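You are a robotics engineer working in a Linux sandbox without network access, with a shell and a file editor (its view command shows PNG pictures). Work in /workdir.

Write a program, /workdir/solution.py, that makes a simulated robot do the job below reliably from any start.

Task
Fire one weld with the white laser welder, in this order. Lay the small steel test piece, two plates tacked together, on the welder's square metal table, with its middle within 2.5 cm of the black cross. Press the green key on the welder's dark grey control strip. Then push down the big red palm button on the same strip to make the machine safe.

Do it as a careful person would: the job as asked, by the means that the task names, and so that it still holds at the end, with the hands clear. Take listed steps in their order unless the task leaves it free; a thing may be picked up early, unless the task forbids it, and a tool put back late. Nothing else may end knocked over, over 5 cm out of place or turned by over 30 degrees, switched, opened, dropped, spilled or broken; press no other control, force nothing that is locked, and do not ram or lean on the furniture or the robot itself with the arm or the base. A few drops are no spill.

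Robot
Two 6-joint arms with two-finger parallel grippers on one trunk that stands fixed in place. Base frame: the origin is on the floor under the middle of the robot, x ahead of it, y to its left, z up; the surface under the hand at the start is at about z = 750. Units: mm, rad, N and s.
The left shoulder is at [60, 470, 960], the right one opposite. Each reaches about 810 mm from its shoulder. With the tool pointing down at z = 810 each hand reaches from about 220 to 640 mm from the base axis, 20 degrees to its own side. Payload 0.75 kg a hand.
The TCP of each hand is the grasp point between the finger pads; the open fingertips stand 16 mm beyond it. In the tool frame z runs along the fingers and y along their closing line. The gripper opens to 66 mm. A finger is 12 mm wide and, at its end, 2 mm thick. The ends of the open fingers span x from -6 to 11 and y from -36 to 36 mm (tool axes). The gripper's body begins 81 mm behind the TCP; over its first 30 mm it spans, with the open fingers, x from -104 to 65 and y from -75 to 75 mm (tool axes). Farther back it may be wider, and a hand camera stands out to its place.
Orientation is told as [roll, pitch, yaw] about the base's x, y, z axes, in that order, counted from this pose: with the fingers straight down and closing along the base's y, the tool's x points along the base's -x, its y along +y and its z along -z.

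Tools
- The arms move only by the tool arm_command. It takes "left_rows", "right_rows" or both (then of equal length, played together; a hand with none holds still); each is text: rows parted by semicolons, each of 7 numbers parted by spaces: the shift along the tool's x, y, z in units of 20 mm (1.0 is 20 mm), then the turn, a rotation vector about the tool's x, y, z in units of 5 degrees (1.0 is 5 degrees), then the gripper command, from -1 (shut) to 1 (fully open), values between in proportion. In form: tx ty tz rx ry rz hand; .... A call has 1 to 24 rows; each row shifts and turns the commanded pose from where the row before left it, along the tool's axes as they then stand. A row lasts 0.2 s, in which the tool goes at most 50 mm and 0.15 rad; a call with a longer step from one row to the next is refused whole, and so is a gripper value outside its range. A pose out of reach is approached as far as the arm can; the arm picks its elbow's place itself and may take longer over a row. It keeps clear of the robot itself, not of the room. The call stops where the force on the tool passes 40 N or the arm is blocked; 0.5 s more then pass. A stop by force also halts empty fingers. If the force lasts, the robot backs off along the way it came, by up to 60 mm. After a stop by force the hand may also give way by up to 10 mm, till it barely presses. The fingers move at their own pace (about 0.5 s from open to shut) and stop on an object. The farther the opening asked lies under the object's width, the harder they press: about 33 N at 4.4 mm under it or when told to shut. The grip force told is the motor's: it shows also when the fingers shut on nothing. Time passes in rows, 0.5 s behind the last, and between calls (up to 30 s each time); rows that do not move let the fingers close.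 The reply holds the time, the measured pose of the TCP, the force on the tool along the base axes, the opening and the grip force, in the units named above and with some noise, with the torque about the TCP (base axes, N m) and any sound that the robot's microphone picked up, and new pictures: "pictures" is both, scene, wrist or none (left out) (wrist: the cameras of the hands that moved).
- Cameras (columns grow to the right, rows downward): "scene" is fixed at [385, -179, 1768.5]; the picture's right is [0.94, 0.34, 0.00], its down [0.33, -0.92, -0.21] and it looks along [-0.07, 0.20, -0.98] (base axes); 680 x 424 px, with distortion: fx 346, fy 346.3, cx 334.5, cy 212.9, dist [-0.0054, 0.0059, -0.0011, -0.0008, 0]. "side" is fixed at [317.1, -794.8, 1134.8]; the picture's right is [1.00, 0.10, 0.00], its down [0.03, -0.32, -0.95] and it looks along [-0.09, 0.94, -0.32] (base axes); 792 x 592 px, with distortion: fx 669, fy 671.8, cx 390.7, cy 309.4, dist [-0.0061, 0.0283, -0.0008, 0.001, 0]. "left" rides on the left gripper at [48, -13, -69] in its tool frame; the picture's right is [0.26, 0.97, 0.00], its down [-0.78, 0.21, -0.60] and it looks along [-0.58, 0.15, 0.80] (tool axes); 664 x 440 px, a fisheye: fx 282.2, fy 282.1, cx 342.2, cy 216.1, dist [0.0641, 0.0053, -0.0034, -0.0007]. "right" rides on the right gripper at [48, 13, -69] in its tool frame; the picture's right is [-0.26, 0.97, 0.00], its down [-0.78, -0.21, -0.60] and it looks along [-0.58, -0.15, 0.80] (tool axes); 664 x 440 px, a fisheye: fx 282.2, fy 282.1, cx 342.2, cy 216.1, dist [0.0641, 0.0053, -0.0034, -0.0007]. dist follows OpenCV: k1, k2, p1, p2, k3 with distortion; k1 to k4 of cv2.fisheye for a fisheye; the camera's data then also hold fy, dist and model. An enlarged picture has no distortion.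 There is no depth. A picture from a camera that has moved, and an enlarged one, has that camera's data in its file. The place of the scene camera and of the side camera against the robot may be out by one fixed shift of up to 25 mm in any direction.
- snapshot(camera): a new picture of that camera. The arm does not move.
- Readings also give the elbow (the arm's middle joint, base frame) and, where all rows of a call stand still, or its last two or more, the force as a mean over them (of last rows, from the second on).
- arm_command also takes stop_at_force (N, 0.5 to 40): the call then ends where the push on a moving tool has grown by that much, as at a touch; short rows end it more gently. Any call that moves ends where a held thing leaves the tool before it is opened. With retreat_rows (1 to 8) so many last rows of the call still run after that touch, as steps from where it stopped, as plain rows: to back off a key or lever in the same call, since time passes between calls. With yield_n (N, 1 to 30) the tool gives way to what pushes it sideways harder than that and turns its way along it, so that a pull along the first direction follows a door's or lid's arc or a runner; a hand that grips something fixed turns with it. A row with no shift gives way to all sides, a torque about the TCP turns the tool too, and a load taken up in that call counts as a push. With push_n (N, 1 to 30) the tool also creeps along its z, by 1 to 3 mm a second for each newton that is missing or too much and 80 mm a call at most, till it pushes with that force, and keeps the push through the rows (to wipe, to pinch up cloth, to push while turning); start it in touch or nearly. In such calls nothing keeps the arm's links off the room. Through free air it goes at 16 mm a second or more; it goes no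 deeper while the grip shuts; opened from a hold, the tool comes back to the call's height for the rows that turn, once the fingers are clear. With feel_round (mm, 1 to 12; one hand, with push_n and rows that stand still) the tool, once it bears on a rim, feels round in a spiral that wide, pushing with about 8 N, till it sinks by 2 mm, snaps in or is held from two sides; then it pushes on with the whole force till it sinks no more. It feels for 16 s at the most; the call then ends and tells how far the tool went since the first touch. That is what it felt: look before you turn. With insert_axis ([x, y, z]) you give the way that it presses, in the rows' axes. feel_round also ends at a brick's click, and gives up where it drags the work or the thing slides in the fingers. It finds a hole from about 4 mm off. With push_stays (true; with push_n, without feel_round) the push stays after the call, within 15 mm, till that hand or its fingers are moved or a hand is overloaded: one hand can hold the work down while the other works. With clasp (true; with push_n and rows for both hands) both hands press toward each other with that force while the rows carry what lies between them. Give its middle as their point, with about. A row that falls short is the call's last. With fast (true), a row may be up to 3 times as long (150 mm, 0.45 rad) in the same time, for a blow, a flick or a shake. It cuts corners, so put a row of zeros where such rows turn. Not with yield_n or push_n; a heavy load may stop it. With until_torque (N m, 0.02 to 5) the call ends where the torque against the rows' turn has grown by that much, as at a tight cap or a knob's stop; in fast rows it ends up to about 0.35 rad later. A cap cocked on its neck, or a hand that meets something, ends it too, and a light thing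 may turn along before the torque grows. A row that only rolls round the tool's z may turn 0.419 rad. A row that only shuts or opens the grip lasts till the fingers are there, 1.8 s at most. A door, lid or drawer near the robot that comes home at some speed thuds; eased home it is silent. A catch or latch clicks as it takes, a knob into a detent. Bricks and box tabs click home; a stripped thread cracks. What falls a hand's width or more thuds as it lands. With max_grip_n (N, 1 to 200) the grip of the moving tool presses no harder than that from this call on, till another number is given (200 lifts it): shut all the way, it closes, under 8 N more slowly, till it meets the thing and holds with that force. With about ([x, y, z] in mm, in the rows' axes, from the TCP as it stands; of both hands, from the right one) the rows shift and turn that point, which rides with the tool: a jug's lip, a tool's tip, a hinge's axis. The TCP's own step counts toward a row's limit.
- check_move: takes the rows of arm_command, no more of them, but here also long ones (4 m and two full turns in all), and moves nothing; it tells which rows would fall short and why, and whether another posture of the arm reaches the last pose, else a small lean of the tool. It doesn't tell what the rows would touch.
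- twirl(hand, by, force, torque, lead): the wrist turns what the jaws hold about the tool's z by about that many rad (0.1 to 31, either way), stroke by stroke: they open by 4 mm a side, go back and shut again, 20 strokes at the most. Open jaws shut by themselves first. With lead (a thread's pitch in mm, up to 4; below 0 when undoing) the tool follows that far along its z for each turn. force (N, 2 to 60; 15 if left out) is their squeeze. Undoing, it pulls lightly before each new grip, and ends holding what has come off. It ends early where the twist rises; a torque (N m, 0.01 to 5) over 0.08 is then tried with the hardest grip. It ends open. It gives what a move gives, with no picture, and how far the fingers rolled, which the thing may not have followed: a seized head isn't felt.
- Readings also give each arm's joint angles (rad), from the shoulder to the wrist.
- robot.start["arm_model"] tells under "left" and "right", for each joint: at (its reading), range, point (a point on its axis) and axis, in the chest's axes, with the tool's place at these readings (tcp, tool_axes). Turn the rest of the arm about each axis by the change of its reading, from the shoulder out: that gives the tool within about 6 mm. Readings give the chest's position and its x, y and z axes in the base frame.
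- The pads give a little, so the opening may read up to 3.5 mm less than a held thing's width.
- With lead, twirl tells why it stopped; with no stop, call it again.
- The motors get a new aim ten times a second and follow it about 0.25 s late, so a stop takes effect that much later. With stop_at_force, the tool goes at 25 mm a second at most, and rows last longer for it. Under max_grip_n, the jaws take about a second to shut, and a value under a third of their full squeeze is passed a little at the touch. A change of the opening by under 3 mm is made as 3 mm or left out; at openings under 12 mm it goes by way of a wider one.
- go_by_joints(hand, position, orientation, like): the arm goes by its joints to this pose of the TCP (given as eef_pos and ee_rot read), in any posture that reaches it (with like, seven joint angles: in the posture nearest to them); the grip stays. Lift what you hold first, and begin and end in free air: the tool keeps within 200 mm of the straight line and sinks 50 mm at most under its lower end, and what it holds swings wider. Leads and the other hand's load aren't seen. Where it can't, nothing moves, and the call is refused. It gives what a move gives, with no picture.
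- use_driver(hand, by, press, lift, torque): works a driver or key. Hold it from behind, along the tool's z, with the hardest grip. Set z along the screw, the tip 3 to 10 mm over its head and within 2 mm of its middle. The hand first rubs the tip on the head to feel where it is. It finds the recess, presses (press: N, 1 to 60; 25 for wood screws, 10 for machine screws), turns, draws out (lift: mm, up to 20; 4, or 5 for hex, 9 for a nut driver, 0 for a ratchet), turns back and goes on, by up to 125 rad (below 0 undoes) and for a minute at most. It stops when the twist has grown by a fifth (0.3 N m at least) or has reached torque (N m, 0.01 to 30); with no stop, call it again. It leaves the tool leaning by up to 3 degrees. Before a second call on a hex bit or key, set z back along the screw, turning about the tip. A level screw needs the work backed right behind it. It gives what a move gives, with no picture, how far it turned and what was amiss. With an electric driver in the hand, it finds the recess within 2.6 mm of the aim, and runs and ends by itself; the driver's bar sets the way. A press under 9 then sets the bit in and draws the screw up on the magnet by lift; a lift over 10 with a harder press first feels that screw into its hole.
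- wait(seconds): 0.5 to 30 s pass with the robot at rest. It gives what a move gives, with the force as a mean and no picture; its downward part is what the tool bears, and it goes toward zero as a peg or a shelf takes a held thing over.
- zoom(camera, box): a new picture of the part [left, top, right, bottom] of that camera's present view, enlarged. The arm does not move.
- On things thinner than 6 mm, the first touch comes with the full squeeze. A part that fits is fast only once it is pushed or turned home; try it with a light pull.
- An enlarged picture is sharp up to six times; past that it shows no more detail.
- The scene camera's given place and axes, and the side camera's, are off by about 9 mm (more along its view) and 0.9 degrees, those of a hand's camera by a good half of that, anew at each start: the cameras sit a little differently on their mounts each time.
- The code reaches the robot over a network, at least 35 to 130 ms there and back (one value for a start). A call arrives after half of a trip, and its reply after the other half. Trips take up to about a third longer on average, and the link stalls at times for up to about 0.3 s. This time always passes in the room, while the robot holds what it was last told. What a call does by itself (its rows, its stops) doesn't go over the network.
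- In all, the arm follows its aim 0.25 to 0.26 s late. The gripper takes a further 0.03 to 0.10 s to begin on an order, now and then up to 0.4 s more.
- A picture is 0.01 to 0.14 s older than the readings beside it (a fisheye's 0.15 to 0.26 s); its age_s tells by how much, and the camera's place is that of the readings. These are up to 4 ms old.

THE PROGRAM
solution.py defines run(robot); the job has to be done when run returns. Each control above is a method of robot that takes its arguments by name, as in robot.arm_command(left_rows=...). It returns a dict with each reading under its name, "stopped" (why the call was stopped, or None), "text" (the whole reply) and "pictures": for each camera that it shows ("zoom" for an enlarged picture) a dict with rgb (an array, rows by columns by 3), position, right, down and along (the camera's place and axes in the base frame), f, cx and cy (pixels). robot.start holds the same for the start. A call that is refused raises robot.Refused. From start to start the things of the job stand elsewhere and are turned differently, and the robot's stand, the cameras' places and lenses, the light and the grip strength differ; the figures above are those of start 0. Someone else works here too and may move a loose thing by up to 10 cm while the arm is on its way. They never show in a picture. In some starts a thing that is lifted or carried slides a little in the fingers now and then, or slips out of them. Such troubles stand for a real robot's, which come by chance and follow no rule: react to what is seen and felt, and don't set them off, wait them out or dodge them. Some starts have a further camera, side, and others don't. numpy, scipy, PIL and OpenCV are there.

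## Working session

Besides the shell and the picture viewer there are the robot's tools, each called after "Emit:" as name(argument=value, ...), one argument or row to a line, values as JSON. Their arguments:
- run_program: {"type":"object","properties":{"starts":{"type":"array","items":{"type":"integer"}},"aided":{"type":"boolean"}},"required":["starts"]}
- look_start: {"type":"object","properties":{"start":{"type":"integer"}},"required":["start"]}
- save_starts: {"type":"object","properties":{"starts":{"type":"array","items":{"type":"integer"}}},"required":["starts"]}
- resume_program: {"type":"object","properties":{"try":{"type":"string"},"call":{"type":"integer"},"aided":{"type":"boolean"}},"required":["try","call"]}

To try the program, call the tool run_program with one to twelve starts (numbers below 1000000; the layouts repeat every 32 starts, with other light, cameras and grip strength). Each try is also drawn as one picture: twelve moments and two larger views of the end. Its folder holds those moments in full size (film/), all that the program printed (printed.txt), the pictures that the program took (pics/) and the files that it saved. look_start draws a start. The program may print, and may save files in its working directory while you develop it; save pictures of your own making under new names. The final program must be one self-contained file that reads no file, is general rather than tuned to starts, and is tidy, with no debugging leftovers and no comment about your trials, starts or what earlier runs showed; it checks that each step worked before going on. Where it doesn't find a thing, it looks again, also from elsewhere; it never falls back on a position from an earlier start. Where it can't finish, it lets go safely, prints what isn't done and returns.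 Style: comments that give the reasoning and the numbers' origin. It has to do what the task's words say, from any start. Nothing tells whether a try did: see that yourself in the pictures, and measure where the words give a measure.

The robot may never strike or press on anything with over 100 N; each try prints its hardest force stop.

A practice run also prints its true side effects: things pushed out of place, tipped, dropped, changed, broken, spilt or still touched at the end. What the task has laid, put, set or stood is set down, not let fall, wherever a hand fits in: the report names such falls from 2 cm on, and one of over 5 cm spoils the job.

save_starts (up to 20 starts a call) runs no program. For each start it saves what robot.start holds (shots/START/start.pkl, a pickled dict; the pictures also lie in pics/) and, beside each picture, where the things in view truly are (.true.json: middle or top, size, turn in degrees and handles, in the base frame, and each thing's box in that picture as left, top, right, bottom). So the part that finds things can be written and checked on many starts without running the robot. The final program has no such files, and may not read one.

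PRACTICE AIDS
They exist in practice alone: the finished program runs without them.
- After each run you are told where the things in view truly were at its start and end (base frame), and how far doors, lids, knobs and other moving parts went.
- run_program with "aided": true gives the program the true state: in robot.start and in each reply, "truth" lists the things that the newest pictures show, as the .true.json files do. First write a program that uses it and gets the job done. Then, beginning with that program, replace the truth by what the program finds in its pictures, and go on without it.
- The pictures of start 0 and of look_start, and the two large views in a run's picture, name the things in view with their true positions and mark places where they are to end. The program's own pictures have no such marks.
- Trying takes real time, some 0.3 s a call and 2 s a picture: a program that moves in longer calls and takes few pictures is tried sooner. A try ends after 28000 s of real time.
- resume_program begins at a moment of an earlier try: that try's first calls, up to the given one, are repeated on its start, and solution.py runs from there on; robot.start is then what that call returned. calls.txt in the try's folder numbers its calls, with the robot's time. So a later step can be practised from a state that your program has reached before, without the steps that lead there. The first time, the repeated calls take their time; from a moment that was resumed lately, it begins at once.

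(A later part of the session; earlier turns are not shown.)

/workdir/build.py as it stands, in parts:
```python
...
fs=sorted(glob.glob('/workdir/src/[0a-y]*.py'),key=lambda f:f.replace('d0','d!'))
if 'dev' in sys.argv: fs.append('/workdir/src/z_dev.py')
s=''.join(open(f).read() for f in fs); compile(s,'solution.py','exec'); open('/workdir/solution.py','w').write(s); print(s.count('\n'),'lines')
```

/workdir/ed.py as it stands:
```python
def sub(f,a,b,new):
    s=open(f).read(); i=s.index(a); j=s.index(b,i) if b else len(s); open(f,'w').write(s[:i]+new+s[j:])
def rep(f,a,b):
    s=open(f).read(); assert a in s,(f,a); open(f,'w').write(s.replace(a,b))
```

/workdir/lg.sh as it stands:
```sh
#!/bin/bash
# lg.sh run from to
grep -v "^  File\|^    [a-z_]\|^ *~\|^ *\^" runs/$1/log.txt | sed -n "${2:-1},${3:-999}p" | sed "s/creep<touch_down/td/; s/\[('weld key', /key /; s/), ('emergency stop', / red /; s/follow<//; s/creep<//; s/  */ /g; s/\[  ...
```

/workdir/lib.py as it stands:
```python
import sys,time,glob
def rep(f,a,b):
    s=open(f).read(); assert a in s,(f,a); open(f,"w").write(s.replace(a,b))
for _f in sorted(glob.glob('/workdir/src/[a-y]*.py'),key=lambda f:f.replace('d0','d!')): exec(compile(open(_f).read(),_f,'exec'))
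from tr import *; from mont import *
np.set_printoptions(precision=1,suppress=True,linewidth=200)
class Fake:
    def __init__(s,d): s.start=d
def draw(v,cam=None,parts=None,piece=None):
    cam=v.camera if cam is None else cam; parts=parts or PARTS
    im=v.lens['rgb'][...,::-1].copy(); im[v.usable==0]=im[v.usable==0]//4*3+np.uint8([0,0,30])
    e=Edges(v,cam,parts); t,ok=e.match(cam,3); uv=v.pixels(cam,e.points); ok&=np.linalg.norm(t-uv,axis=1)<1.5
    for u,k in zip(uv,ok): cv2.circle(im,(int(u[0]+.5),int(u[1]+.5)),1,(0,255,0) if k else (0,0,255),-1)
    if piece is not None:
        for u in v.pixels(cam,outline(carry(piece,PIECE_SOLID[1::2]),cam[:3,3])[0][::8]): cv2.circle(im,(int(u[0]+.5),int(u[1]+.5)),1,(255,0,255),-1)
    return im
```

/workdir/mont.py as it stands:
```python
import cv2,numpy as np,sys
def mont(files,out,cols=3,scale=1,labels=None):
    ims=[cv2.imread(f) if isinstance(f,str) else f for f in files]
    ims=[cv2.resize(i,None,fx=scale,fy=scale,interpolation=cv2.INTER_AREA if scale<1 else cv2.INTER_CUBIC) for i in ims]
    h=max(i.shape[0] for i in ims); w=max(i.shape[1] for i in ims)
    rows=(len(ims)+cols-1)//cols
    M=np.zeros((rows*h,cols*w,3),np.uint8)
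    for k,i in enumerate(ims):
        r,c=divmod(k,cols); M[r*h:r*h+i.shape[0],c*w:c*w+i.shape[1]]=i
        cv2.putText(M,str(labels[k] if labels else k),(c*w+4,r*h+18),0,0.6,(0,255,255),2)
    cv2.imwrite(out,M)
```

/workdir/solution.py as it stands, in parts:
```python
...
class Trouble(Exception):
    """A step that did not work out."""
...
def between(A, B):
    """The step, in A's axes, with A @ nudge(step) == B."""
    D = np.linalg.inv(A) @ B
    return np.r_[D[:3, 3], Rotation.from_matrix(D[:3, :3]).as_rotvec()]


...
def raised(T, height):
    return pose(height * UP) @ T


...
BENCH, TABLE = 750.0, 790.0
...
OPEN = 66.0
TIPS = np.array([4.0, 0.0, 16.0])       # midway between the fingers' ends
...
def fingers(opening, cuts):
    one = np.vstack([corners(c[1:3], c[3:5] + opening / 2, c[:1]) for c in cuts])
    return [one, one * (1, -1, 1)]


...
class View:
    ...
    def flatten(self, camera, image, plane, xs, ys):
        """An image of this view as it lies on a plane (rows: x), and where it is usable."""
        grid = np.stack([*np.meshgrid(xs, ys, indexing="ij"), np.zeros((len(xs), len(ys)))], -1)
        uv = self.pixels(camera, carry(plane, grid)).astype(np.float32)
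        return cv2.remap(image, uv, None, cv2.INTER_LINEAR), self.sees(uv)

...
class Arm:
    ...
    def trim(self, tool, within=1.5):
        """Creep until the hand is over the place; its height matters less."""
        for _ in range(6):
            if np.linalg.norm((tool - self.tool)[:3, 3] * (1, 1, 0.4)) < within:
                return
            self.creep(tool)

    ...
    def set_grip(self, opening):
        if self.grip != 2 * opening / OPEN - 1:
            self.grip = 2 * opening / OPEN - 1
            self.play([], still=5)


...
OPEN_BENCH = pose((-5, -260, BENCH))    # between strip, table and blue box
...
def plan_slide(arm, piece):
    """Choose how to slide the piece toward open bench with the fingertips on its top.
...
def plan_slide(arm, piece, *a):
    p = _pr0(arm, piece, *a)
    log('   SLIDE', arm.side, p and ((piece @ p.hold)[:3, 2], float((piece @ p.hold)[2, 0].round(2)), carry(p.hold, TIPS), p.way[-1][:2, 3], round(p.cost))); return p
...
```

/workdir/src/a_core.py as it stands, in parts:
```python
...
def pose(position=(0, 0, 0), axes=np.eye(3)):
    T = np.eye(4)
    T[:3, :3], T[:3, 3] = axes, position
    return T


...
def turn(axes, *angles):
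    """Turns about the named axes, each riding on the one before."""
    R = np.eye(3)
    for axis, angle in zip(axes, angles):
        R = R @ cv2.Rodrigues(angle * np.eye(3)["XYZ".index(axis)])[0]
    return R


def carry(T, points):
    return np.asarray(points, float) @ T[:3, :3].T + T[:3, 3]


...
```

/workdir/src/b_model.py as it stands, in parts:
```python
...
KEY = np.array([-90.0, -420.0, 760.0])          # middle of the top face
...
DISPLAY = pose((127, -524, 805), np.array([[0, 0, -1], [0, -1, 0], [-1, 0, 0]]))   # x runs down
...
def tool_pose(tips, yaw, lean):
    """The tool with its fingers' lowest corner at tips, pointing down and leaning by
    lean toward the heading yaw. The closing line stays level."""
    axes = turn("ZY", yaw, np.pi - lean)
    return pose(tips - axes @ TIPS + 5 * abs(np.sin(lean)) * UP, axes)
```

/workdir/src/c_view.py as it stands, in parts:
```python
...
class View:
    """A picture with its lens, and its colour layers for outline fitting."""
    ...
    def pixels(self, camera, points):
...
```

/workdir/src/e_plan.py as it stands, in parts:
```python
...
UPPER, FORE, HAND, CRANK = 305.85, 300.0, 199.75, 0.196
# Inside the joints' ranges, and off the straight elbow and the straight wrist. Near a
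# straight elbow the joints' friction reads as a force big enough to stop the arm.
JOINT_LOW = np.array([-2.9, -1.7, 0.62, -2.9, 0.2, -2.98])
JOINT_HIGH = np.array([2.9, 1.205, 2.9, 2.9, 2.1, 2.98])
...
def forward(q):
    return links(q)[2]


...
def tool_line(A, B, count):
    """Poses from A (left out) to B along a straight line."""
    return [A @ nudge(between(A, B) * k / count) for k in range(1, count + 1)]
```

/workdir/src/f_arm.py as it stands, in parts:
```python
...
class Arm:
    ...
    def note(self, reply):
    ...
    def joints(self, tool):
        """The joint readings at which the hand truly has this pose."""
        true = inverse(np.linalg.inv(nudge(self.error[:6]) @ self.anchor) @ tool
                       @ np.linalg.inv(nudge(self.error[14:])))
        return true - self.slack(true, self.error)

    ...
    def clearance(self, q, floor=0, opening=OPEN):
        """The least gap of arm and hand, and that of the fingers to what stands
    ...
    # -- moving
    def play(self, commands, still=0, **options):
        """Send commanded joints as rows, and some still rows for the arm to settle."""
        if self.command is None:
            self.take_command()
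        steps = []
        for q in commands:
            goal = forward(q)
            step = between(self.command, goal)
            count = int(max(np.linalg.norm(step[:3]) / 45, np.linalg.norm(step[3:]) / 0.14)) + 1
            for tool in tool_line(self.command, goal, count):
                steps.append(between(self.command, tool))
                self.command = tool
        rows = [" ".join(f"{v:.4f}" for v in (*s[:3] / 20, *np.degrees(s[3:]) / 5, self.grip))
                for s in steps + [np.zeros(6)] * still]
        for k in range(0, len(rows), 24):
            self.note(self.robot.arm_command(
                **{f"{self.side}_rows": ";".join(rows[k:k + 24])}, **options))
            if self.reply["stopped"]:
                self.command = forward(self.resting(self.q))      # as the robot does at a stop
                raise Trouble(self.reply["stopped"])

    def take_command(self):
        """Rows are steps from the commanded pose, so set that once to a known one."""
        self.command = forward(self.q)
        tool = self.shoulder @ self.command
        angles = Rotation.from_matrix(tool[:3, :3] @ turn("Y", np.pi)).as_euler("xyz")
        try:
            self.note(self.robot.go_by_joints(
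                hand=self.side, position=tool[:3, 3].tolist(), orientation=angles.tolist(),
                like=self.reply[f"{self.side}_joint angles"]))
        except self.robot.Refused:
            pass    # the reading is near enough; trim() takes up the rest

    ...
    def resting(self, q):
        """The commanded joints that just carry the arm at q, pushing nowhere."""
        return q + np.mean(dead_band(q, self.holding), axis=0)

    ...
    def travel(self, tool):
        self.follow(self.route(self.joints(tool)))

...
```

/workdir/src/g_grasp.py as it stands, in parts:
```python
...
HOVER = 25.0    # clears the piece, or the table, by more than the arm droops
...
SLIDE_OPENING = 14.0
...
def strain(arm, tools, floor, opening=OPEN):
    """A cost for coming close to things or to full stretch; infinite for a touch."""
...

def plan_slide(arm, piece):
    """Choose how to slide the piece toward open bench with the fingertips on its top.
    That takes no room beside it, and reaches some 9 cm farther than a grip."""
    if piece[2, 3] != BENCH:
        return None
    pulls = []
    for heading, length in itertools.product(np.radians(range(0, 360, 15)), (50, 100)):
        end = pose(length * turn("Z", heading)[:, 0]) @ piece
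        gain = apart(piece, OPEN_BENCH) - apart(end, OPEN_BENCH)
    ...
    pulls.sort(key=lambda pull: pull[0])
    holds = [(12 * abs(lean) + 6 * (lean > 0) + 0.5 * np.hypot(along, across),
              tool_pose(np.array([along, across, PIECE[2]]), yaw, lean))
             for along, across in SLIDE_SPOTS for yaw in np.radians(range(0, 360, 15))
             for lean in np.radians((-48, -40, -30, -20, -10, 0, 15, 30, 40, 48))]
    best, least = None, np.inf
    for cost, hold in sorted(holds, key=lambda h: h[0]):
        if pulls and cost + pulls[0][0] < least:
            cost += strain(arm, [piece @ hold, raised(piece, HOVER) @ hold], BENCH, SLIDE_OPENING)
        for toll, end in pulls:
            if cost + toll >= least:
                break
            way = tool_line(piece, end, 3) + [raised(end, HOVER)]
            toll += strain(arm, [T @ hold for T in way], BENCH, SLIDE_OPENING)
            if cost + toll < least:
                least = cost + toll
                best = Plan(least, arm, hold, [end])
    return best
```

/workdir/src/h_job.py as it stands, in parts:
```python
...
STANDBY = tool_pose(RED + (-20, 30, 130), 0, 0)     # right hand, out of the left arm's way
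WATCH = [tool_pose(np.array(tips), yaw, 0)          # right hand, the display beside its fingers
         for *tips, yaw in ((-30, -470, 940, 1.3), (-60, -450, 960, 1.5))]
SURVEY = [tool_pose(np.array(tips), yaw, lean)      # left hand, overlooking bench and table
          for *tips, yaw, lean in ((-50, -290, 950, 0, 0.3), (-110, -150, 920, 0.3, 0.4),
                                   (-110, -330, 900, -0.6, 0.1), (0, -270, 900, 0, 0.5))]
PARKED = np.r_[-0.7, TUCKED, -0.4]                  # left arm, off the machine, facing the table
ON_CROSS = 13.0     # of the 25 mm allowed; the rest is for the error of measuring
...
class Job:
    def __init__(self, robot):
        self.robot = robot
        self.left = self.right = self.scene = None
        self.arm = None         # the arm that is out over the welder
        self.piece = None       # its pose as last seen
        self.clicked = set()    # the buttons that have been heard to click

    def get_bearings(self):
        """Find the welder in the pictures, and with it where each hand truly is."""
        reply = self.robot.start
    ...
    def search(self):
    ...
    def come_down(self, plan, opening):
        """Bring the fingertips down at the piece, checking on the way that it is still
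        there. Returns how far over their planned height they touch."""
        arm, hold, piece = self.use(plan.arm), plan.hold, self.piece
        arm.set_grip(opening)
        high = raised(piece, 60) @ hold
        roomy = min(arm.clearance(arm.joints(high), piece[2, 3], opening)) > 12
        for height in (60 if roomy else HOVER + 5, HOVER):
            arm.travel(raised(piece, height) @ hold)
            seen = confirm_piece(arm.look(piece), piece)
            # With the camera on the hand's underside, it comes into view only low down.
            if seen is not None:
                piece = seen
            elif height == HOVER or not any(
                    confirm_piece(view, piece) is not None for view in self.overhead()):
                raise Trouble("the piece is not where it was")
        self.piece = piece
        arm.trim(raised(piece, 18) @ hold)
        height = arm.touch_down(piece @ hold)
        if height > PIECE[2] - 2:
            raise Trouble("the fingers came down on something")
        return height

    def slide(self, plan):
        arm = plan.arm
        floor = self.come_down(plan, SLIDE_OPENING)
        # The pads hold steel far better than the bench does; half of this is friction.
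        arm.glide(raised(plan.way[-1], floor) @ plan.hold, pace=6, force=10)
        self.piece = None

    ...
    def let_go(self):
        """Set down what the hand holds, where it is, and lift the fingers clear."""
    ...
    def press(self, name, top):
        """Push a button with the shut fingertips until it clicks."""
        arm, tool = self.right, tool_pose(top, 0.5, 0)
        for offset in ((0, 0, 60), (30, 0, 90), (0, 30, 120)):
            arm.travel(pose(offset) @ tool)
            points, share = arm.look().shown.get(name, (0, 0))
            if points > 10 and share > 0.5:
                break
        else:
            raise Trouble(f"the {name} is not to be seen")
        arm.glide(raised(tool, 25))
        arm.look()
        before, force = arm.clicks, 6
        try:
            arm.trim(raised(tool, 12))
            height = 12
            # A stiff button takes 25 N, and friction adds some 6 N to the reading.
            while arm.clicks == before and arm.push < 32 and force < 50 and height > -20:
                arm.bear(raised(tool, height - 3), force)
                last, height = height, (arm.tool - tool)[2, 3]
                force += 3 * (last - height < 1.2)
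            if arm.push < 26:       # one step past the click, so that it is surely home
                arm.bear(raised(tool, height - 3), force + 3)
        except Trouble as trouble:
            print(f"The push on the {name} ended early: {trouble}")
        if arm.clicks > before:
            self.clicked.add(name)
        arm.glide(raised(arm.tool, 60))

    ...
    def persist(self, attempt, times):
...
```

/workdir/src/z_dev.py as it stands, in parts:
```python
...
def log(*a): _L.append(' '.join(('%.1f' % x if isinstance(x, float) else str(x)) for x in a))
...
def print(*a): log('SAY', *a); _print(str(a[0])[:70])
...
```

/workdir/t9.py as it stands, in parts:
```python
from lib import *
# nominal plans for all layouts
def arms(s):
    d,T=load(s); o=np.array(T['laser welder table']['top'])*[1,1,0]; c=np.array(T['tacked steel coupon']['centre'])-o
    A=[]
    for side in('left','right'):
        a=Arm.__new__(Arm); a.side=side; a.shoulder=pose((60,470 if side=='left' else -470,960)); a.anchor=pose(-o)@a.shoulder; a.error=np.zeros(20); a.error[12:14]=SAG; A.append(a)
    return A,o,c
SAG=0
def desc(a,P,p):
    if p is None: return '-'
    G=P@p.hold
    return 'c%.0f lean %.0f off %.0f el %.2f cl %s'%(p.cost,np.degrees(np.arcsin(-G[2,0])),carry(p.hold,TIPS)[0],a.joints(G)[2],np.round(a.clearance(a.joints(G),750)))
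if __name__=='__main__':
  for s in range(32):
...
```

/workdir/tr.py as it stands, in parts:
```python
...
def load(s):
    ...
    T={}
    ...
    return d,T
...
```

```bash
cd /workdir && cat > st.py <<'E'
import sys,glob,re,numpy as np
num=lambda s:[float(x) for x in re.findall(r'-?\d+\.?\d*',s)]
for r in sorted(sum([glob.glob('runs/%s*'%a) for a in sys.argv[1:]],[])):
    try: L=open(r+'/log.txt').read().split('\n')
    except OSError: continue
    touch=[num(l)[0] for l in L if 'TOUCH' in l]; looks=[l.split() for l in L if 'LOOK' in l]
    bad=[l[1] for l in looks if l[2]=='False']; sh=min((float(l[4]),l[1]) for l in looks if l[2]=='True')
    F=max((np.linalg.norm(num(re.search(r' F (\[.*?\])',l)[1])),l.split()[0],l.split()[4][:14],re.search(r'el(\d\.\d+)',l)[1]) for l in L if ' F [' in l)
    cl=[np.array(num(re.search(r'tips (\[.*?\])',l)[1])) for l in L if 'click' in l and 'tips' in l]
    cl=[c-min(([-90,-420,757.6],[-90,-700,782]),key=lambda k:abs(k[1]-c[1])) for c in cl]
    w=''.join(l.split()[2][0] for l in L if 'DISPLAY' in l); un=[l.split()[1] for l in L if 'UNCONF' in l]
    jump=max([(np.linalg.norm(num(re.search(r'\[.*?\]',' '.join(l))[0])),l[1]) for l in looks[3:]]+[(0,'')])
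    print(r[5:].replace('_start',':'),'T',*touch,'| share %.2f@%s'%sh,'bad',*bad,'unc',*un,'jump %.0f@%s'%jump,'| F %.0f@%s %s %s'%F,'|',*['(%.0f,%.0f)'%(np.hypot(*c[:2]),c[2]) for c in cl],w)
E
python3 st.py 013 015
```

```text
013:1 T 2.2 2.4 2.6 1.9 | share 0.52@23 bad unc jump 6@4 | F 29@17 creep<touch_do 0.80 | (4,-0) (9,-1) RDE
013:10 T 1.5 1.8 0.5 | share 0.74@10 bad unc jump 3@4 | F 22@37 follow<glide 1.66 | (2,0) (11,-0) RDE
013:12 T 1.9 1.8 2.5 2.0 | share 0.67@20 bad 9 unc 5 jump 3@8 | F 25@37 creep<trim 0.97 | (4,0) (12,-0) RDE
013:18 T 0.9 1.8 | share 0.64@6 bad unc jump 5@9 | F 30@17 set_grip<pick_ 0.87 | (3,11) R
013:21 T 2.8 2.1 2.3 | share 0.67@18 bad unc 5 jump 2@4 | F 27@27 bear<touch_dow 0.96 | (6,-1) (12,0) RDE
013:26 T 1.0 2.6 | share 0.64@10 bad unc 4 5 jump 6@10 | F 35@8 look<search 0.75 | (2,5) (7,5) RDE
013:3 T 1.4 2.4 | share 0.80@10 bad unc 5 jump 3@11 | F 26@79 follow<travel 1.00 | (4,2) (12,1) RDE
013:31 T 2.5 1.9 | share 0.60@6 bad unc jump 4@4 | F 27@15 bear<touch_dow 1.24 | (5,0) (15,-0) RDE
015:13 T 0.9 6.3 | share 0.64@6 bad unc jump 7@4 | F 27@18 follow<glide 1.04 | (3,0) (3,-2) RDDE
015:14 T 1.9 1.2 | share 0.58@6 bad unc jump 2@7 | F 27@15 creep<touch_do 0.97 | (3,0) (2,-2) RDDE
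015:16 T 2.2 0.9 | share 0.69@6 bad unc 7 jump 7@4 | F 28@77 look<display 1.02 | (2,0) (2,-2) RDDE
015:18 T 0.5 1.2 | share 0.67@6 bad unc jump 3@6 | F 37@38 follow<travel 0.56 | (2,0) (2,-1) RDDE
015:19 T 1.9 1.0 0.6 | share 0.56@7 bad unc jump 5@12 | F 28@21 follow<glide 1.12 | (3,0) (2,-1) RDDE
015:4 T 2.1 4.8 | share 0.72@6 bad unc jump 4@9 | F 22@6 look<come_down 1.57 | (5,0) (2,-0) RDDE
015:6 T 2.0 1.6 | share 0.74@10 bad unc 4 5 jump 5@13 | F 35@29 follow<glide 0.83 | (1,2) (0,2) RDDE
015:8 T 1.6 4.5 | share 0.75@6 bad unc jump 5@4 | F 28@18 follow<glide 1.22 | (2,1) (2,-2) RDDE
```

```bash
cd /workdir && cat > st2.py <<'E'
import sys,glob,re,numpy as np
num=lambda s:[float(x) for x in re.findall(r'-?\d+\.?\d*',s)]
for r in sorted(glob.glob('runs/01[35]*')):
    D=np.array([num(re.search(r' F (\[.*?\])',l)[1])+[float(re.search(r'el(\d\.\d+)',l)[1]),l.split()[3]=='l'] for l in open(r+'/log.txt') if ' F [' in l])
    k=np.hypot(D[:,0],D[:,1])*np.sin((D[:,3]-.196)/2)
    print(r[5:],*['%.1f'%k[(D[:,4]==a)&(D[:,3]<1.7)].max(initial=0) for a in(1,0)],end='; ')
E
python3 st2.py; echo; ./lg.sh 015_start13 | grep -B17 -A3 "TOUCH 6" | cut -c1-120; ./lg.sh 013_start26 | sed -n 8,30p | cut -c1-120
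```

```text
013_start1 11.6 10.5; 013_start10 12.2 11.4; 013_start12 11.5 11.3; 013_start18 13.0 9.9; 013_start21 12.1 12.3; 013_start26 13.4 11.1; 013_start3 11.1 9.8; 013_start31 12.9 10.1; 015_start13 10.1 9.5; 015_start14 9.7 10.2; 015_start16 11.6 10.9; 015_start18 13.6 6.8; 015_start19 11.4 11.1; 015_start4 13.7 10.8; 015_start6 10.6 10.9; 015_start8 12.5 11.5; 
15 t 32.9 l bear<touch_down [59.6 -273.3 752.8] lead [-1 -4 10 20 4 7] F [18.8, -12.8, 6.4] w 65.5 el1.03 
16 t 33.8 l bear<touch_down [59.5 -273.2 753. ] lead [0 -19 -2 6 2 0] F [9.6, -5.6, 3.1] w 65.5 el1.03 
 TOUCH 0.9 miss [0.5 0.3] [0.1 -0.1 -0.6]
17 t 35.6 l set_grip<pick_and_place [59.3 -272.8 752.7] lead [0 -18 -3 4 2 1] F [-3.4, 2.6, 2.4] w 49.9 el1.03 
18 t 37.0 l glide [57.4 -272.5 772.7] lead [-2 -64 1 -6 -4 3] F [20.7, -13.5, -10.4] w 49.9 el1.04 
19 t 42.4 l glide [-37.7 -207.5 815.3] lead [491 -173 265 -136 -40 311] F [14.0, -9.5, -7.4] w 49.5 el1.77 
20 t 46.9 l glide [1.4 0.5 819.8] lead [3 -3 -18 -2 8 -3] F [-12.8, 0.4, -0.5] w 49.5 el2.06 
 TRUTH [0. -3. 815.] -60.0 key -0.0 red 0.0)]
 LOOK 6 True 114 0.64 [-1.8 -2.5 -0.1] [-0.2 0. -0.1] [-0.4 -2. 819.7]
 match 6 0.43 (([-2. , -3.5, 817.8]), 117.7)
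22 t 49.6 l td [4.1 3.3 810. ] lead [2 -6 -14 4 4 -4] F [-11.5, 0.4, -0.4] w 49.5 el2.04 
23 t 50.6 l td [2.9 3.9 803.7] lead [-3 -8 1 0 -9 -6] F [1.7, -0.1, 3.6] w 49.5 el2.04 
24 t 51.5 l td [4.3 4.5 799.4] lead [-4 -9 2 -1 -6 -1] F [1.6, -0.2, 4.5] w 49.5 el2.05 
25 t 52.5 l td [4.2 3.7 798.5] lead [-2 -4 -1 1 0 3] F [2.2, 1.6, 5.7] w 49.7 el2.05 
26 t 53.4 l td [4.3 3.8 798.4] lead [3 3 -11 -1 3 8] F [-12.3, 1.0, 7.1] w 49.7 el2.05 
27 t 54.4 l bear<touch_down [3.9 4.1 798.2] lead [0 -1 8 16 3 1] F [8.2, -1.3, 5.2] w 49.7 el2.05 
28 t 55.3 l bear<touch_down [3.8 4.1 798.4] lead [0 -19 -5 1 0 8] F [1.9, 1.0, -0.4] w 49.7 el2.05 
 TOUCH 6.3 miss [0.2 0.1] [0.3 -0. -0.3]
29 t 57.1 l set_grip<pick_and_place [3.5 4.5 797.9] lead [1 -20 -5 -5 0 7] F [-2.2, 0.7, -3.0] w 65.5 el2.05 
30 t 58.6 l glide [3.1 5.4 826.5] lead [2 -34 -11 -11 2 7] F [1.4, -0.1, -8.6] w 65.5 el2.03 
31 t 60.4 l glide [-51.3 -0.2 819.8] lead [2 -32 2 -9 0 10] F [12.5, -0.9, -5.4] w 65.5 el2.24 
 LOOK 2 True 215 0.89 [3.2 -10. -1. ] [-1.7 -5.1 0.2] [-76.8 -320.9 1020.9]
 match scene 0.75 (([-34. , -329.3, 750. ]), 90.0)
 match 0 0.68 (([-31.6, -329. , 750. ]), 90.0)
 match 2 0.75 (([-34.4, -329.3, 750. ]), 89.1)
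 match 2 0.31 (([-3.7, 19.8, 790. ]), 15.0)
 PIECE (([-34.4, -329.3, 750. ]), 89.1)
 PLAN left cost 25.9 lean -20.0 z [0. 0.3 -0.9] off 0.0 spin -30.0 via [0. 0.] el 0.78 [59. 13.]
4 t 16.3 l take_command<follow [-76.5 -321. 1019.1] lead [0 -4 0 -2 0 0] F [0.9, -1.1, 3.9] w 66.1 el1.00 
5 t 19.9 l travel [-35.5 -330.4 810.3] lead [0 -10 -10 4 -1 0] F [-19.8, 27.1, -0.3] w 66.1 el0.75 
 TRUTH [-9. -410. 754.] -86.0 key -0.0 red 0.0)]
 LOOK 4 True 86 0.98 [0. -1.3 -1.5] [0. 0.3 -0. ] [-35.5 -331.6 808.9]
 UNCONFIRMED 4
 TRUTH [-9. -410. 754.] -86.0 key -0.0 red 0.0)]
 UNCONFIRMED 5
SAY Trying again: the piece is not where it was
 TRUTH [-9. -410. 754.] -86.0 key -0.0 red 0.0)]
 LOOK 6 True 120 0.99 [0.1 -0.4 -0.3] [0.1 0.1 -0. ] [-35.4 -331.9 808.6]
 TRUTH [-9. -410. 754.] -86.0 key -0.0 red 0.0)]
 match 6 0.73 (([-9.6, -409.1, 750. ]), 93.4)
 match scene 0.33 (([-9.6, -409.3, 750. ]), 93.0)
 PIECE (([-9.6, -409.1, 750. ]), 93.4)
 PLAN left cost 10.1 lean -24.0 z [0. -0.4 -0.9] off 0.0 spin 30.0 via [0. 0.] el 1.25 [55. 23.]
10 t 35.1 l travel [-31.6 -388.1 792.4] lead [46 -132 159 -186 -279 -971] F [19.5, -23.3, -3.9] w 66.1 el1.08 
```

```bash
cd /workdir && cat > t16.py <<'E'
from t9 import *
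import pickle
V=pickle.load(open('runs/013_start18/views.pkl','rb')); v=View(V[9][0]); mount=V[9][4][1]; im=v.lens['rgb'][...,::-1].copy()
for k,(tips,yaw,roll) in enumerate([((-30,-470,940),1.3,0),((-30,-480,920),1.3,.25),((-30,-480,920),1.3,-.25),((-50,-500,930),1.6,.3),((-50,-500,930),1.6,-.3)]):
    T=tool_pose(np.array(tips),yaw,0)@pose(axes=turn('X',roll)); uv=v.pixels(T@mount,carry(DISPLAY,[(-27,-92,0),(-27,92,0),(27,92,0),(27,-92,0)]))
    cv2.polylines(im,[uv.astype(np.int32)],True,(0,255,255),1); cv2.putText(im,str(k),tuple(uv[0].astype(int)),0,.7,(0,0,255),2)
    print(k,T[:3,2],[(round(R.joints(T)[2],2),round(min(R.clearance(R.joints(T))))) for s in(18,3,5,29) for R in [arms(s)[0][1]]])
cv2.imwrite('v/m.png',im)
for s in (18,3,5,29,10,0):
    (L,R),o,c=arms(s); print(o[:2],'key %.2f'%R.joints(tool_pose(KEY+[0,0,60],.5,0))[2],'%.2f'%R.joints(tool_pose(KEY+[0,30,120],.5,0))[2],['%.2f %.0f'%(L.joints(T)[2],min(L.clearance(L.joints(T)))) for T in SURVEY])
E
python3 t16.py | sed 's/np.float64//g'
```

```text
0 [ 0.  0. -1.] [((0.64), 78), ((1.0), 86), ((1.62), 109), ((1.24), 93)]
1 [ 0.2 -0.1 -1. ] [((1.06), 85), ((1.25), 90), ((1.8), 113), ((1.49), 99)]
2 [-0.2  0.1 -1. ] [((0.21), -41), ((0.95), 82), ((1.59), 104), ((1.14), 87)]
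3 [ 0.3  0.  -1. ] [((1.35), 95), ((1.5), 101), ((1.97), 120), ((1.7), 110)]
4 [-0.3 -0.  -1. ] [((0.52), -10), ((1.02), 84), ((1.63), 107), ((1.2), 89)]
[520. 350.] key 1.03 0.70 ['0.84 82', '1.75 74', '0.84 79', '1.08 82']
[420. 400.] key 1.18 0.88 ['1.50 104', '2.15 74', '1.50 98', '1.67 92']
[370. 300.] key 1.79 1.60 ['1.14 81', '1.90 74', '1.09 84', '1.36 73']
[470. 300.] key 1.49 1.28 ['0.73 80', '1.71 74', '0.68 78', '1.02 81']
[370. 400.] key 1.34 1.07 ['1.63 93', '2.23 74', '1.62 94', '1.80 81']
[470. 350.] key 1.26 1.01 ['1.10 89', '1.88 74', '1.08 84', '1.30 88']
```

View /workdir/v/m.png

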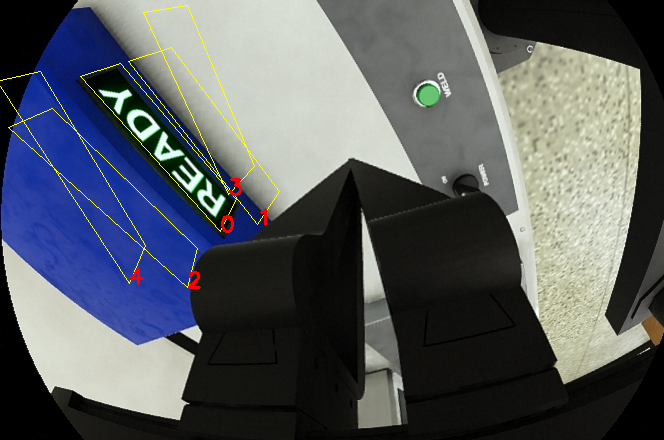

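```bash
cd /workdir && python3 - <<'E'
from ed import *
f='src/h_job.py'
sub(f,'WATCH = [','PARKED =','''# Right hand, rolled a little so that the display shows beside its fingers.
WATCH = [tool_pose(np.array(tips), yaw, 0) @ pose(axes=turn("X", 0.25))
         for *tips, yaw in ((-35, -480, 920, 1.35), (-50, -470, 935, 1.5))]
SURVEY = [tool_pose(np.array(tips), yaw, lean)      # left hand, overlooking bench and table
          for *tips, yaw, lean in ((-60, -260, 920, 0, 0.35), (-110, -150, 920, 0.3, 0.4),
                                   (-90, -320, 890, -0.6, 0.35), (30, -260, 880, 0, 0.55))]
''')
rep(f,'((0, 0, 60), (30, 0, 90), (0, 30, 120))','((0, 0, 60), (25, -10, 70), (-10, 25, 60))')
f='src/f_arm.py'
sub(f,'    def play(self','    def take_command','''    def play(self, commands, still=0, patience=5, **options):
        """Send commanded joints as rows, and some still rows for the arm to settle."""
        if self.command is None:
            self.take_command()
        steps = []
        for q in commands:
            goal = forward(q)
            step = between(self.command, goal)
            count = int(max(np.linalg.norm(step[:3]) / 45, np.linalg.norm(step[3:]) / 0.14)) + 1
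            for tool in tool_line(self.command, goal, count):
                steps.append(between(self.command, tool))
                self.command = tool
        rows = [" ".join(f"{v:.4f}" for v in (*s[:3] / 20, *np.degrees(s[3:]) / 5, self.grip))
                for s in steps + [np.zeros(6)] * still]
        for k in range(0, len(rows), 24):
            self.note(self.robot.arm_command(
                **{f"{self.side}_rows": ";".join(rows[k:k + 24])}, **options))
            if why := self.reply["stopped"]:
                self.command = forward(self.resting(self.q))    # as the robot does at a stop
                if "force" not in why or self.q[2] > STRETCHED or not patience:
                    raise Trouble(why)
                done = np.argmin([np.abs(q - self.q).sum() for q in commands] + [np.inf]) + 1
                return self.play(commands[done:], still, patience - 1, **options)

''')
rep('src/e_plan.py','''# Inside the joints' ranges, and off the straight elbow and the straight wrist. Near a
# straight elbow the joints' friction reads as a force big enough to stop the arm.
''','''# With the elbow straighter than this, the joints' friction alone can read as the 40 N
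# that stop the arm: it shows as up to 14 N over the sine of half the elbow's bend.
STRETCHED = 1.0
# Inside the joints' ranges, and off the straight elbow and the straight wrist.
''')
E
cat > exp_far.py <<'E'

_gb0 = Job.get_bearings
def _gb(s):
    global OPEN_BENCH
    _gb0(s); keep = OPEN_BENCH; OPEN_BENCH = pose((400, -300, BENCH))
    def out():
        if s.piece is None: s.let_go(); s.search()
        d = np.hypot(*(s.piece - s.left.anchor)[:2, 3]); p = d < 735 and plan_slide(s.left, s.piece)
        if not p: print('far at %.0f' % d); return True
        s.slide(p)
    s.persist(out, 8); OPEN_BENCH = keep; s.left.travel(SURVEY[0]); log('BACK')
Job.get_bearings = _gb
Job.fire_weld = Job.make_safe = lambda s: True
E
python3 build.py dev && cat exp_far.py >> solution.py
```

```text
1339 lines
```

Emit:
run_program(
  starts=[21,31],
  aided=true,
)

```text
start 21: the program ran to its end; ended at 198 s after 80 calls; force stops 2, the hardest at 40 N; side effects: none; picture: runs/016_start21/film.png
truly, at the start (base frame, mm): tacked steel coupon middle [527.0, 48.0, 754.0], turned -90.0 degrees; laser welder table top [420.0, 300.0, 790.0], turned -90.0 degrees; laser welder weld key middle [330.0, -120.0, 756.0], slid to -0.0 (shut 0.0, open 4.0); laser welder emergency stop middle [330.0, -400.0, 774.0], slid to 0.0 (shut 0.0, open 8.0); laser welder main switch middle [330.0, 0.0, 761.0], turned to 90.0 degrees (shut 0.0, open 90.0)
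truly, at the end (base frame, mm): tacked steel coupon middle [553.0, 61.0, 754.0], turned -82.0 degrees; laser welder table top [420.0, 300.0, 790.0], turned -90.0 degrees; laser welder weld key middle [330.0, -120.0, 756.0], slid to -0.0 (shut 0.0, open 4.0); laser welder emergency stop middle [330.0, -400.0, 774.0], slid to 0.0 (shut 0.0, open 8.0); scanner turntable power switch middle [287.0, -692.0, 742.0], turned to -0.0 degrees (shut 0.0, open 50.0); laser welder main switch middle [330.0, 0.0, 761.0], turned to 90.0 degrees (shut 0.0, open 90.0); scanner turntable platter middle [420.0, -780.0, 782.0], turned to 0.0 degrees (shut 0.0, open 360.0)
truly, parts that move: laser welder weld key slides from 0 (shut) to 4 (open) mm: -0 at the start, -0 to -0 on the way, -0 at the end; laser welder emergency stop slides from 0 (shut) to 8 (open) mm: 0 at the start, 0 to 0 on the way, 0 at the end; laser welder main switch turns from 0 (shut) to 90 (open) degrees: 90 at the start, 90 to 90 on the way, 90 at the end; scanner turntable power switch turns from 0 (shut) to 50 (open) degrees: -0 at the start, -0 to -0 on the way, -0 at the end; scanner turntable platter turns from 0 (shut) to 360 (open) degrees: 0 at the start, 0 to 0 on the way, 0 at the end
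Trying again: the piece is not where it was
Trying again: the piece is not where it was
Trying again: the piece is not where it was
Trying again: the piece is not where it was
Trying again: the piece is not where it was
Trying again: the piece is not where it was
Trying again: the piece is not where it was
Not done: lay the piece on the cross, fire the weld, push the red butt

start 31: the program ran to its end; ended at 201 s after 85 calls; force stops 0; side effects: none; picture: runs/016_start31/film.png
truly, at the start (base frame, mm): tacked steel coupon middle [442.0, -17.0, 754.0], turned -90.0 degrees; laser welder table top [370.0, 350.0, 790.0], turned -90.0 degrees; laser welder weld key middle [280.0, -70.0, 756.0], slid to -0.0 (shut 0.0, open 4.0); laser welder emergency stop middle [280.0, -350.0, 774.0], slid to 0.0 (shut 0.0, open 8.0); laser welder main switch middle [280.0, 50.0, 761.0], turned to 90.0 degrees (shut 0.0, open 90.0)
truly, at the end (base frame, mm): tacked steel coupon middle [483.0, 66.0, 754.0], turned -87.0 degrees; laser welder table top [370.0, 350.0, 790.0], turned -90.0 degrees; laser welder weld key middle [280.0, -70.0, 756.0], slid to -0.0 (shut 0.0, open 4.0); laser welder emergency stop middle [280.0, -350.0, 774.0], slid to 0.0 (shut 0.0, open 8.0); laser welder main switch middle [280.0, 50.0, 761.0], turned to 90.0 degrees (shut 0.0, open 90.0); scanner turntable power switch middle [237.0, -642.0, 742.0], turned to -0.0 degrees (shut 0.0, open 50.0); scanner turntable platter middle [370.0, -730.0, 782.0], turned to 0.0 degrees (shut 0.0, open 360.0)
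truly, parts that move: laser welder weld key slides from 0 (shut) to 4 (open) mm: -0 at the start, -0 to -0 on the way, -0 at the end; laser welder emergency stop slides from 0 (shut) to 8 (open) mm: 0 at the start, 0 to 0 on the way, 0 at the end; laser welder main switch turns from 0 (shut) to 90 (open) degrees: 90 at the start, 90 to 90 on the way, 90 at the end; scanner turntable power switch turns from 0 (shut) to 50 (open) degrees: -0 at the start, -0 to -0 on the way, -0 at the end; scanner turntable platter turns from 0 (shut) to 360 (open) degrees: 0 at the start, 0 to 0 on the way, 0 at the end
Trying again: the piece is not where it was
Trying again: the piece is not where it was
Trying again: the piece is not where it was
Trying again: the piece is not where it was
Trying again: the piece is not where it was
Trying again: the piece is not where it was
Trying again: the piece is not where it was
Not done: lay the piece on the cross, fire the weld, push the red butt
```

```bash
cd /workdir && for s in 21 31; do ./lg.sh 016_start$s | grep "SLIDE\|UNCONF\|stopped" | cut -c1-125 | head -7; done; ./lg.sh 016_start21 | grep -B12 -m1 "SAY" | cut -c1-120
```

```text
 SLIDE left (([0.6, -0.2, -0.8]), 0.64, ([0. , 0. , 11.2]), ([205. , -251.1]), 11)
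 UNCONFIRMED 4
 UNCONFIRMED 5
 SLIDE left (([0.7, -0.2, -0.7]), -0.74, ([0. , 0. , 11.7]), ([204. , -266.2]), 19)
27 t 57.9 l glide [181. -276.3 755.6] lead [39 39 -50 -45 3 53] F [1.2, -1.3, -0.3] w 13.9 el0.94 stopped in row 21 (left han
28 t 59.2 l glide [186.9 -278. 755.4] lead [31 18 -4 3 -3 -5] F [2.9, -2.8, -0.5] w 13.9 el0.90 stopped in row 4 (left hand):
 SLIDE left (([0.6, 0.1, -0.8]), 0.64, ([0. , 0. , 11.2]), ([216.9, -188.7]), 24)
 SLIDE left (([0.5, -0.1, -0.9]), 0.5, ([0. , 0. , 10.5]), ([121. , -278.7]), 20)
 SLIDE left (([0.6, -0.3, -0.8]), 0.64, ([0. , 0. , 11.2]), ([210. , -283.1]), 11)
 UNCONFIRMED 10
 UNCONFIRMED 12
 SLIDE left (([0.5, -0.1, -0.9]), 0.5, ([0. , 0. , 10.5]), ([210.8, -255.7]), 9)
 UNCONFIRMED 15
 UNCONFIRMED 16
 match 2 0.61 (([107., -251., 750.]), 90.0)
 PIECE (([105. , -251.1, 750. ]), 90.5)
 SLIDE left (([0.6, -0.2, -0.8]), 0.64, ([0. , 0. , 11.2]), ([205. , -251.1]), 11)
4 t 12.5 l take_command<set_grip [-77.1 -228.5 986.1] lead [0 -6 1 -1 -1 0] F [0.6, -0.6, 4.2] w 66.0 el1.04 
5 t 14.5 l set_grip<come_down [-76.6 -228.2 986. ] lead [0 -6 0 -3 0 0] F [2.9, -1.9, 5.6] w 13.9 el1.04 
6 t 20.1 l travel [59.6 -227.8 881.3] lead [39 94 137 323 -451 1200] F [1.1, -1.8, 5.0] w 13.9 el1.23 
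7 t 23.7 l travel [104.3 -250. 819.5] lead [1 -7 -2 5 -1 0] F [0.9, -2.4, 4.0] w 13.9 el1.37 
 TRUTH [107. -252. 754.] -90.0 key -0.0 red 0.0)]
 LOOK 4 True 74 0.93 [0.2 1.2 0.5] [0.5 0.4 0.2] [104.5 -248.7 820. ]
 UNCONFIRMED 4
 TRUTH [107. -252. 754.] -90.0 key -0.0 red 0.0)]
 UNCONFIRMED 5
SAY Trying again: the piece is not where it was
```

```bash
cd /workdir && python3 - <<'E'
from mont import *
fs=['runs/016_start21/look04.jpg','runs/016_start31/look10.jpg','runs/016_start31/look15.jpg','runs/016_start21/look20.jpg']
mont(fs,'v/m.png',2,1,[f[-13:-4] for f in fs])
E
./lg.sh 016_start21 | grep -A9 -m1 TOUCH | cut -c1-125; ./lg.sh 016_start31 | grep -A8 "LOOK 15 " | cut -c1-110
```

```text
 TOUCH 1.3 miss [1.1 0.7] [-0.3 0. 0.1]
27 t 57.9 l glide [181. -276.3 755.6] lead [39 39 -50 -45 3 53] F [1.2, -1.3, -0.3] w 13.9 el0.94 stopped in row 21 (left han
28 t 59.2 l glide [186.9 -278. 755.4] lead [31 18 -4 3 -3 -5] F [2.9, -2.8, -0.5] w 13.9 el0.90 stopped in row 4 (left hand):
29 t 60.2 l glide [186.9 -278. 755.5] lead [0 -29 -4 0 -2 2] F [8.2, -10.1, -1.2] w 13.9 el0.90 
30 t 61.9 l glide [184.4 -277. 780. ] lead [0 -51 -10 2 8 4] F [15.9, -16.7, -11.2] w 13.9 el0.93 
 TRUTH [133. -239. 754.] -82.0 key -0.0 red 0.0)]
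 LOOK 10 True 35 0.97 [0.9 1.6 -1.8] [-0.3 0.1 0.1] [185.3 -275.2 778.1]
 TRUTH [133. -239. 754.] -82.0 key -0.0 red 0.0)]
 match 10 0.31 (([127.9, -259. , 750. ]), 10.0)
 match scene 0.36 (([-131.8, 66. , 750. ]), 130.9)
 LOOK 15 True 97 0.86 [0.3 0.6 0.1] [-0.1 0.1 -0.1] [113.1 -279.8 817.1]
 match 15 0.30 (([114.6, -282.9, 750. ]), 90.7)
 UNCONFIRMED 15
 TRUTH [113. -284. 754.] -87.0 key -0.0 red 0.0)]
 match scene 0.31 (([115.2, -283.3, 750. ]), 93.4)
 UNCONFIRMED 16
SAY Trying again: the piece is not where it was
 TRUTH [113. -284. 754.] -87.0 key -0.0 red 0.0)]
 LOOK 17 True 97 0.87 [-0. 0.1 0. ] [-0. 0. -0.] [113.1 -279.8 817.2]
```

View /workdir/v/m.png

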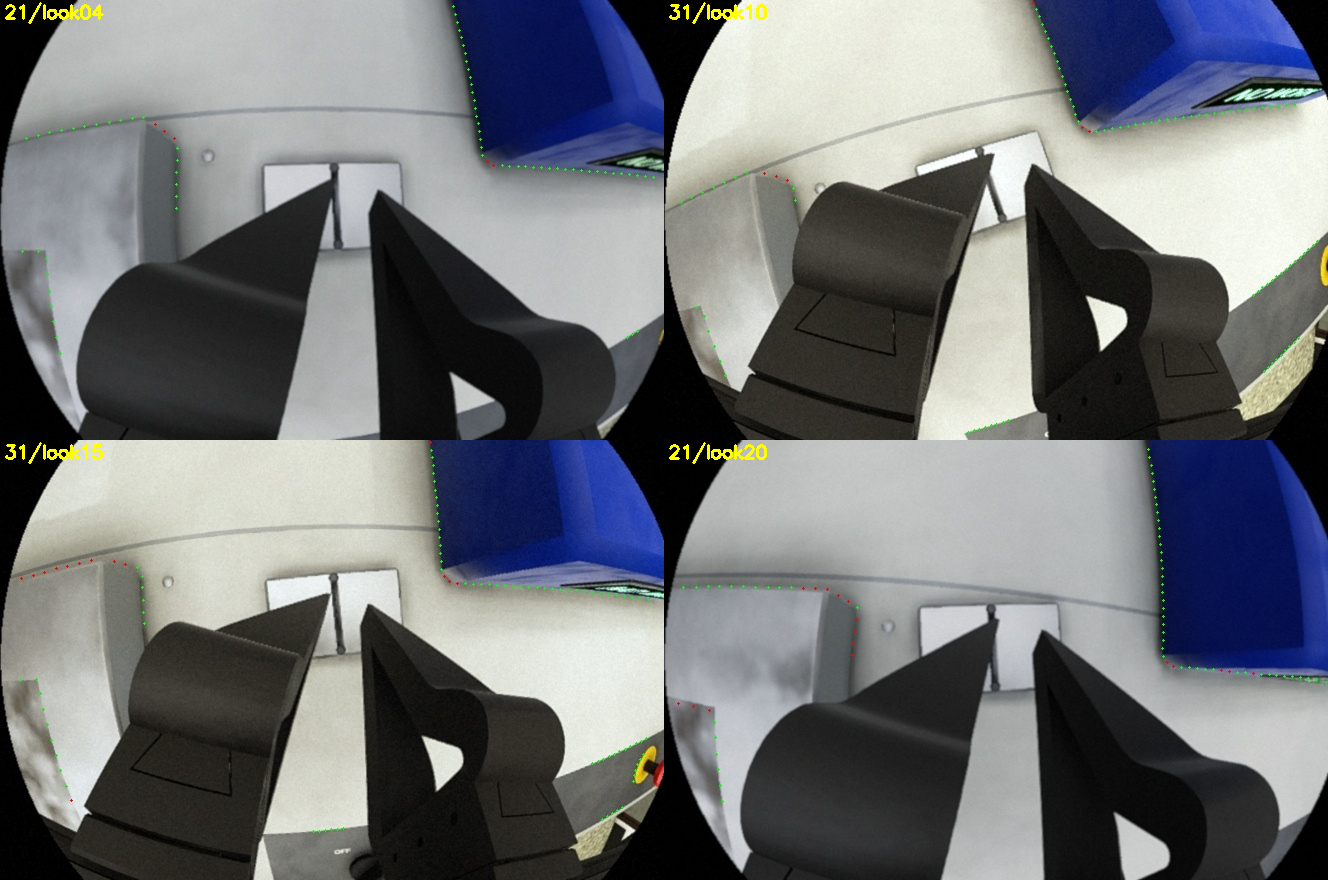

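```bash
cd /workdir && cat > sl.py <<'E'
import sys,glob,re
for r in sorted(sum([glob.glob('runs/%s*'%a) for a in sys.argv[1:]],[])):
    L=open(r+'/log.txt').read().split('\n'); tr=None; st=0
    for l in L:
        if 'SLIDE left' in l or ('SLIDE right' in l and 'None' not in l): sl=l; st=1
        if 'PLAN left' in l or 'SAY' in l: st=0
        if 'TOUCH' in l and st==1: st=2
        if 'TRUTH' in l:
            t=re.sub(r' +',' ',l.split('[(')[0][9:])
            if st==2: print(r[5:],re.sub(r'[ (),]+',' ',sl[9:]),':',tr,'->',t); st=0
            tr=t
E
python3 sl.py 011 013 015 016
```

```text
011_start11 left [ 0.3 -0.4 -0.9] -0.5 [ 0. 0. 10.5] [ 24. -292.7] -17  : [ 100. -357. 754.] -90.0  -> [ 33. -294. 754.] -77.0 
011_start15 left [ 0.2 -0. -1. ] 0.17 [0. 0. 8.9] [ 12.4 -268.6] -26  : [ 89. -206. 754.] -90.0  -> [ 16. -260. 754.] -94.0 
011_start5 left [ 0.3 -0.1 -0.9] 0.34 [0. 0. 9.7] [ 26. -302.8] -23  : [ 123. -270. 754.] -90.0  -> [ 33. -293. 754.] -82.0 
013_start1 left [ 0.3 -0.1 -0.9] 0.34 [0. 0. 9.7] [ 54.4 -284.9] 4  : [ 153. -260. 754.] -90.0  -> [ 54. -278. 754.] -87.0 
013_start12 left [ 0.6 -0.2 -0.8] -0.64 [ 0. 0. 11.2] [ 98.4 -259.4] 14  : [ 195. -234. 754.] -89.0  -> [ 103. -252. 754.] -89.0 
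013_start12 right [ 0.5 0.3 -0.8] 0.64 [ 0. 0. 11.2] [ 6. -277.6] 19  : [ 103. -252. 754.] -89.0  -> [ 10. -271. 754.] -87.0 
013_start21 right [ 0.6 0.3 -0.8] 0.64 [ 0. 0. 11.2] [ 18.4 -301.1] 20  : [ 107. -252. 754.] -90.0  -> [ 10. -270. 754.] -92.0 
016_start21 left [ 0.7 -0.2 -0.7] -0.74 [ 0. 0. 11.7] [ 204. -266.2] 19  : [ 107. -252. 754.] -90.0  -> [ 133. -239. 754.] -82.0 
016_start31 left [ 0.5 -0.1 -0.9] 0.5 [ 0. 0. 10.5] [ 121. -278.7] 20  : [ 72. -367. 754.] -90.0  -> [ 113. -284. 754.] -87.0 
```

```bash
cd /workdir && python3 - <<'E'
from ed import *
f='src/h_job.py'
rep(f,'''        arm.set_grip(opening)
        high =''','''        arm.set_grip(OPEN)      # or the fingers would hide the piece
        high =''')
rep(f,'piece[2, 3], opening)) > 12','piece[2, 3])) > 12')
rep(f,'''        self.piece = piece
        arm.trim(''','''        self.piece = piece
        arm.set_grip(opening)
        arm.trim(''')
f='src/g_grasp.py'
rep(f,'''            cost += strain(arm, [piece @ hold, raised(piece, HOVER) @ hold], BENCH, SLIDE_OPENING)
''','''            cost += max(strain(arm, [piece @ hold], BENCH, SLIDE_OPENING),
                        strain(arm, [raised(piece, HOVER) @ hold], BENCH))
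''')
f='src/h_job.py'
rep(f,'''        self.piece = None

    def pick''','''        self.piece = None
        self.let_go()
        arm.set_grip(OPEN)

    def pick''')
f='src/z_dev.py'
sub(f,'def plan_slide','def _td','''_sl0 = Job.slide
def _sl(s, p):
    piece = s.piece; log('   SLIDE', p.arm.side, ((piece @ p.hold)[:3, 2], float((piece @ p.hold)[2, 0].round(2)), carry(p.hold, TIPS), p.way[-1][:2, 3], round(p.cost))); _sl0(s, p)
Job.slide = _sl
''')
E
cat > t17.py <<'E'
from lib import *
import pickle
V=pickle.load(open('runs/016_start21/views.pkl','rb')); ims=[]
for k in (2,4):
    v=View(V[k][0]); f,u=v.flatten(V[k][1],v.lens['rgb'],pose((0,0,750)),np.arange(-180,400.),np.arange(-520,-100.)); f=f[...,::-1].copy()
    for x in range(-100,400,100): cv2.putText(f,'-%d'%x if 0 else str(x),(0,x+180),0,.4,(0,0,255)); f[x+180,:30]=(0,0,255)
    for y in range(-500,-100,100): cv2.putText(f,str(y),(y+520,20),0,.4,(0,0,255)); f[:30,y+520]=(0,0,255)
    ims.append(f)
cv2.imwrite('v/m.png',np.hstack(ims))
E
python3 t17.py; python3 build.py dev && cat exp_far.py >> solution.py
```

```text
1344 lines
```

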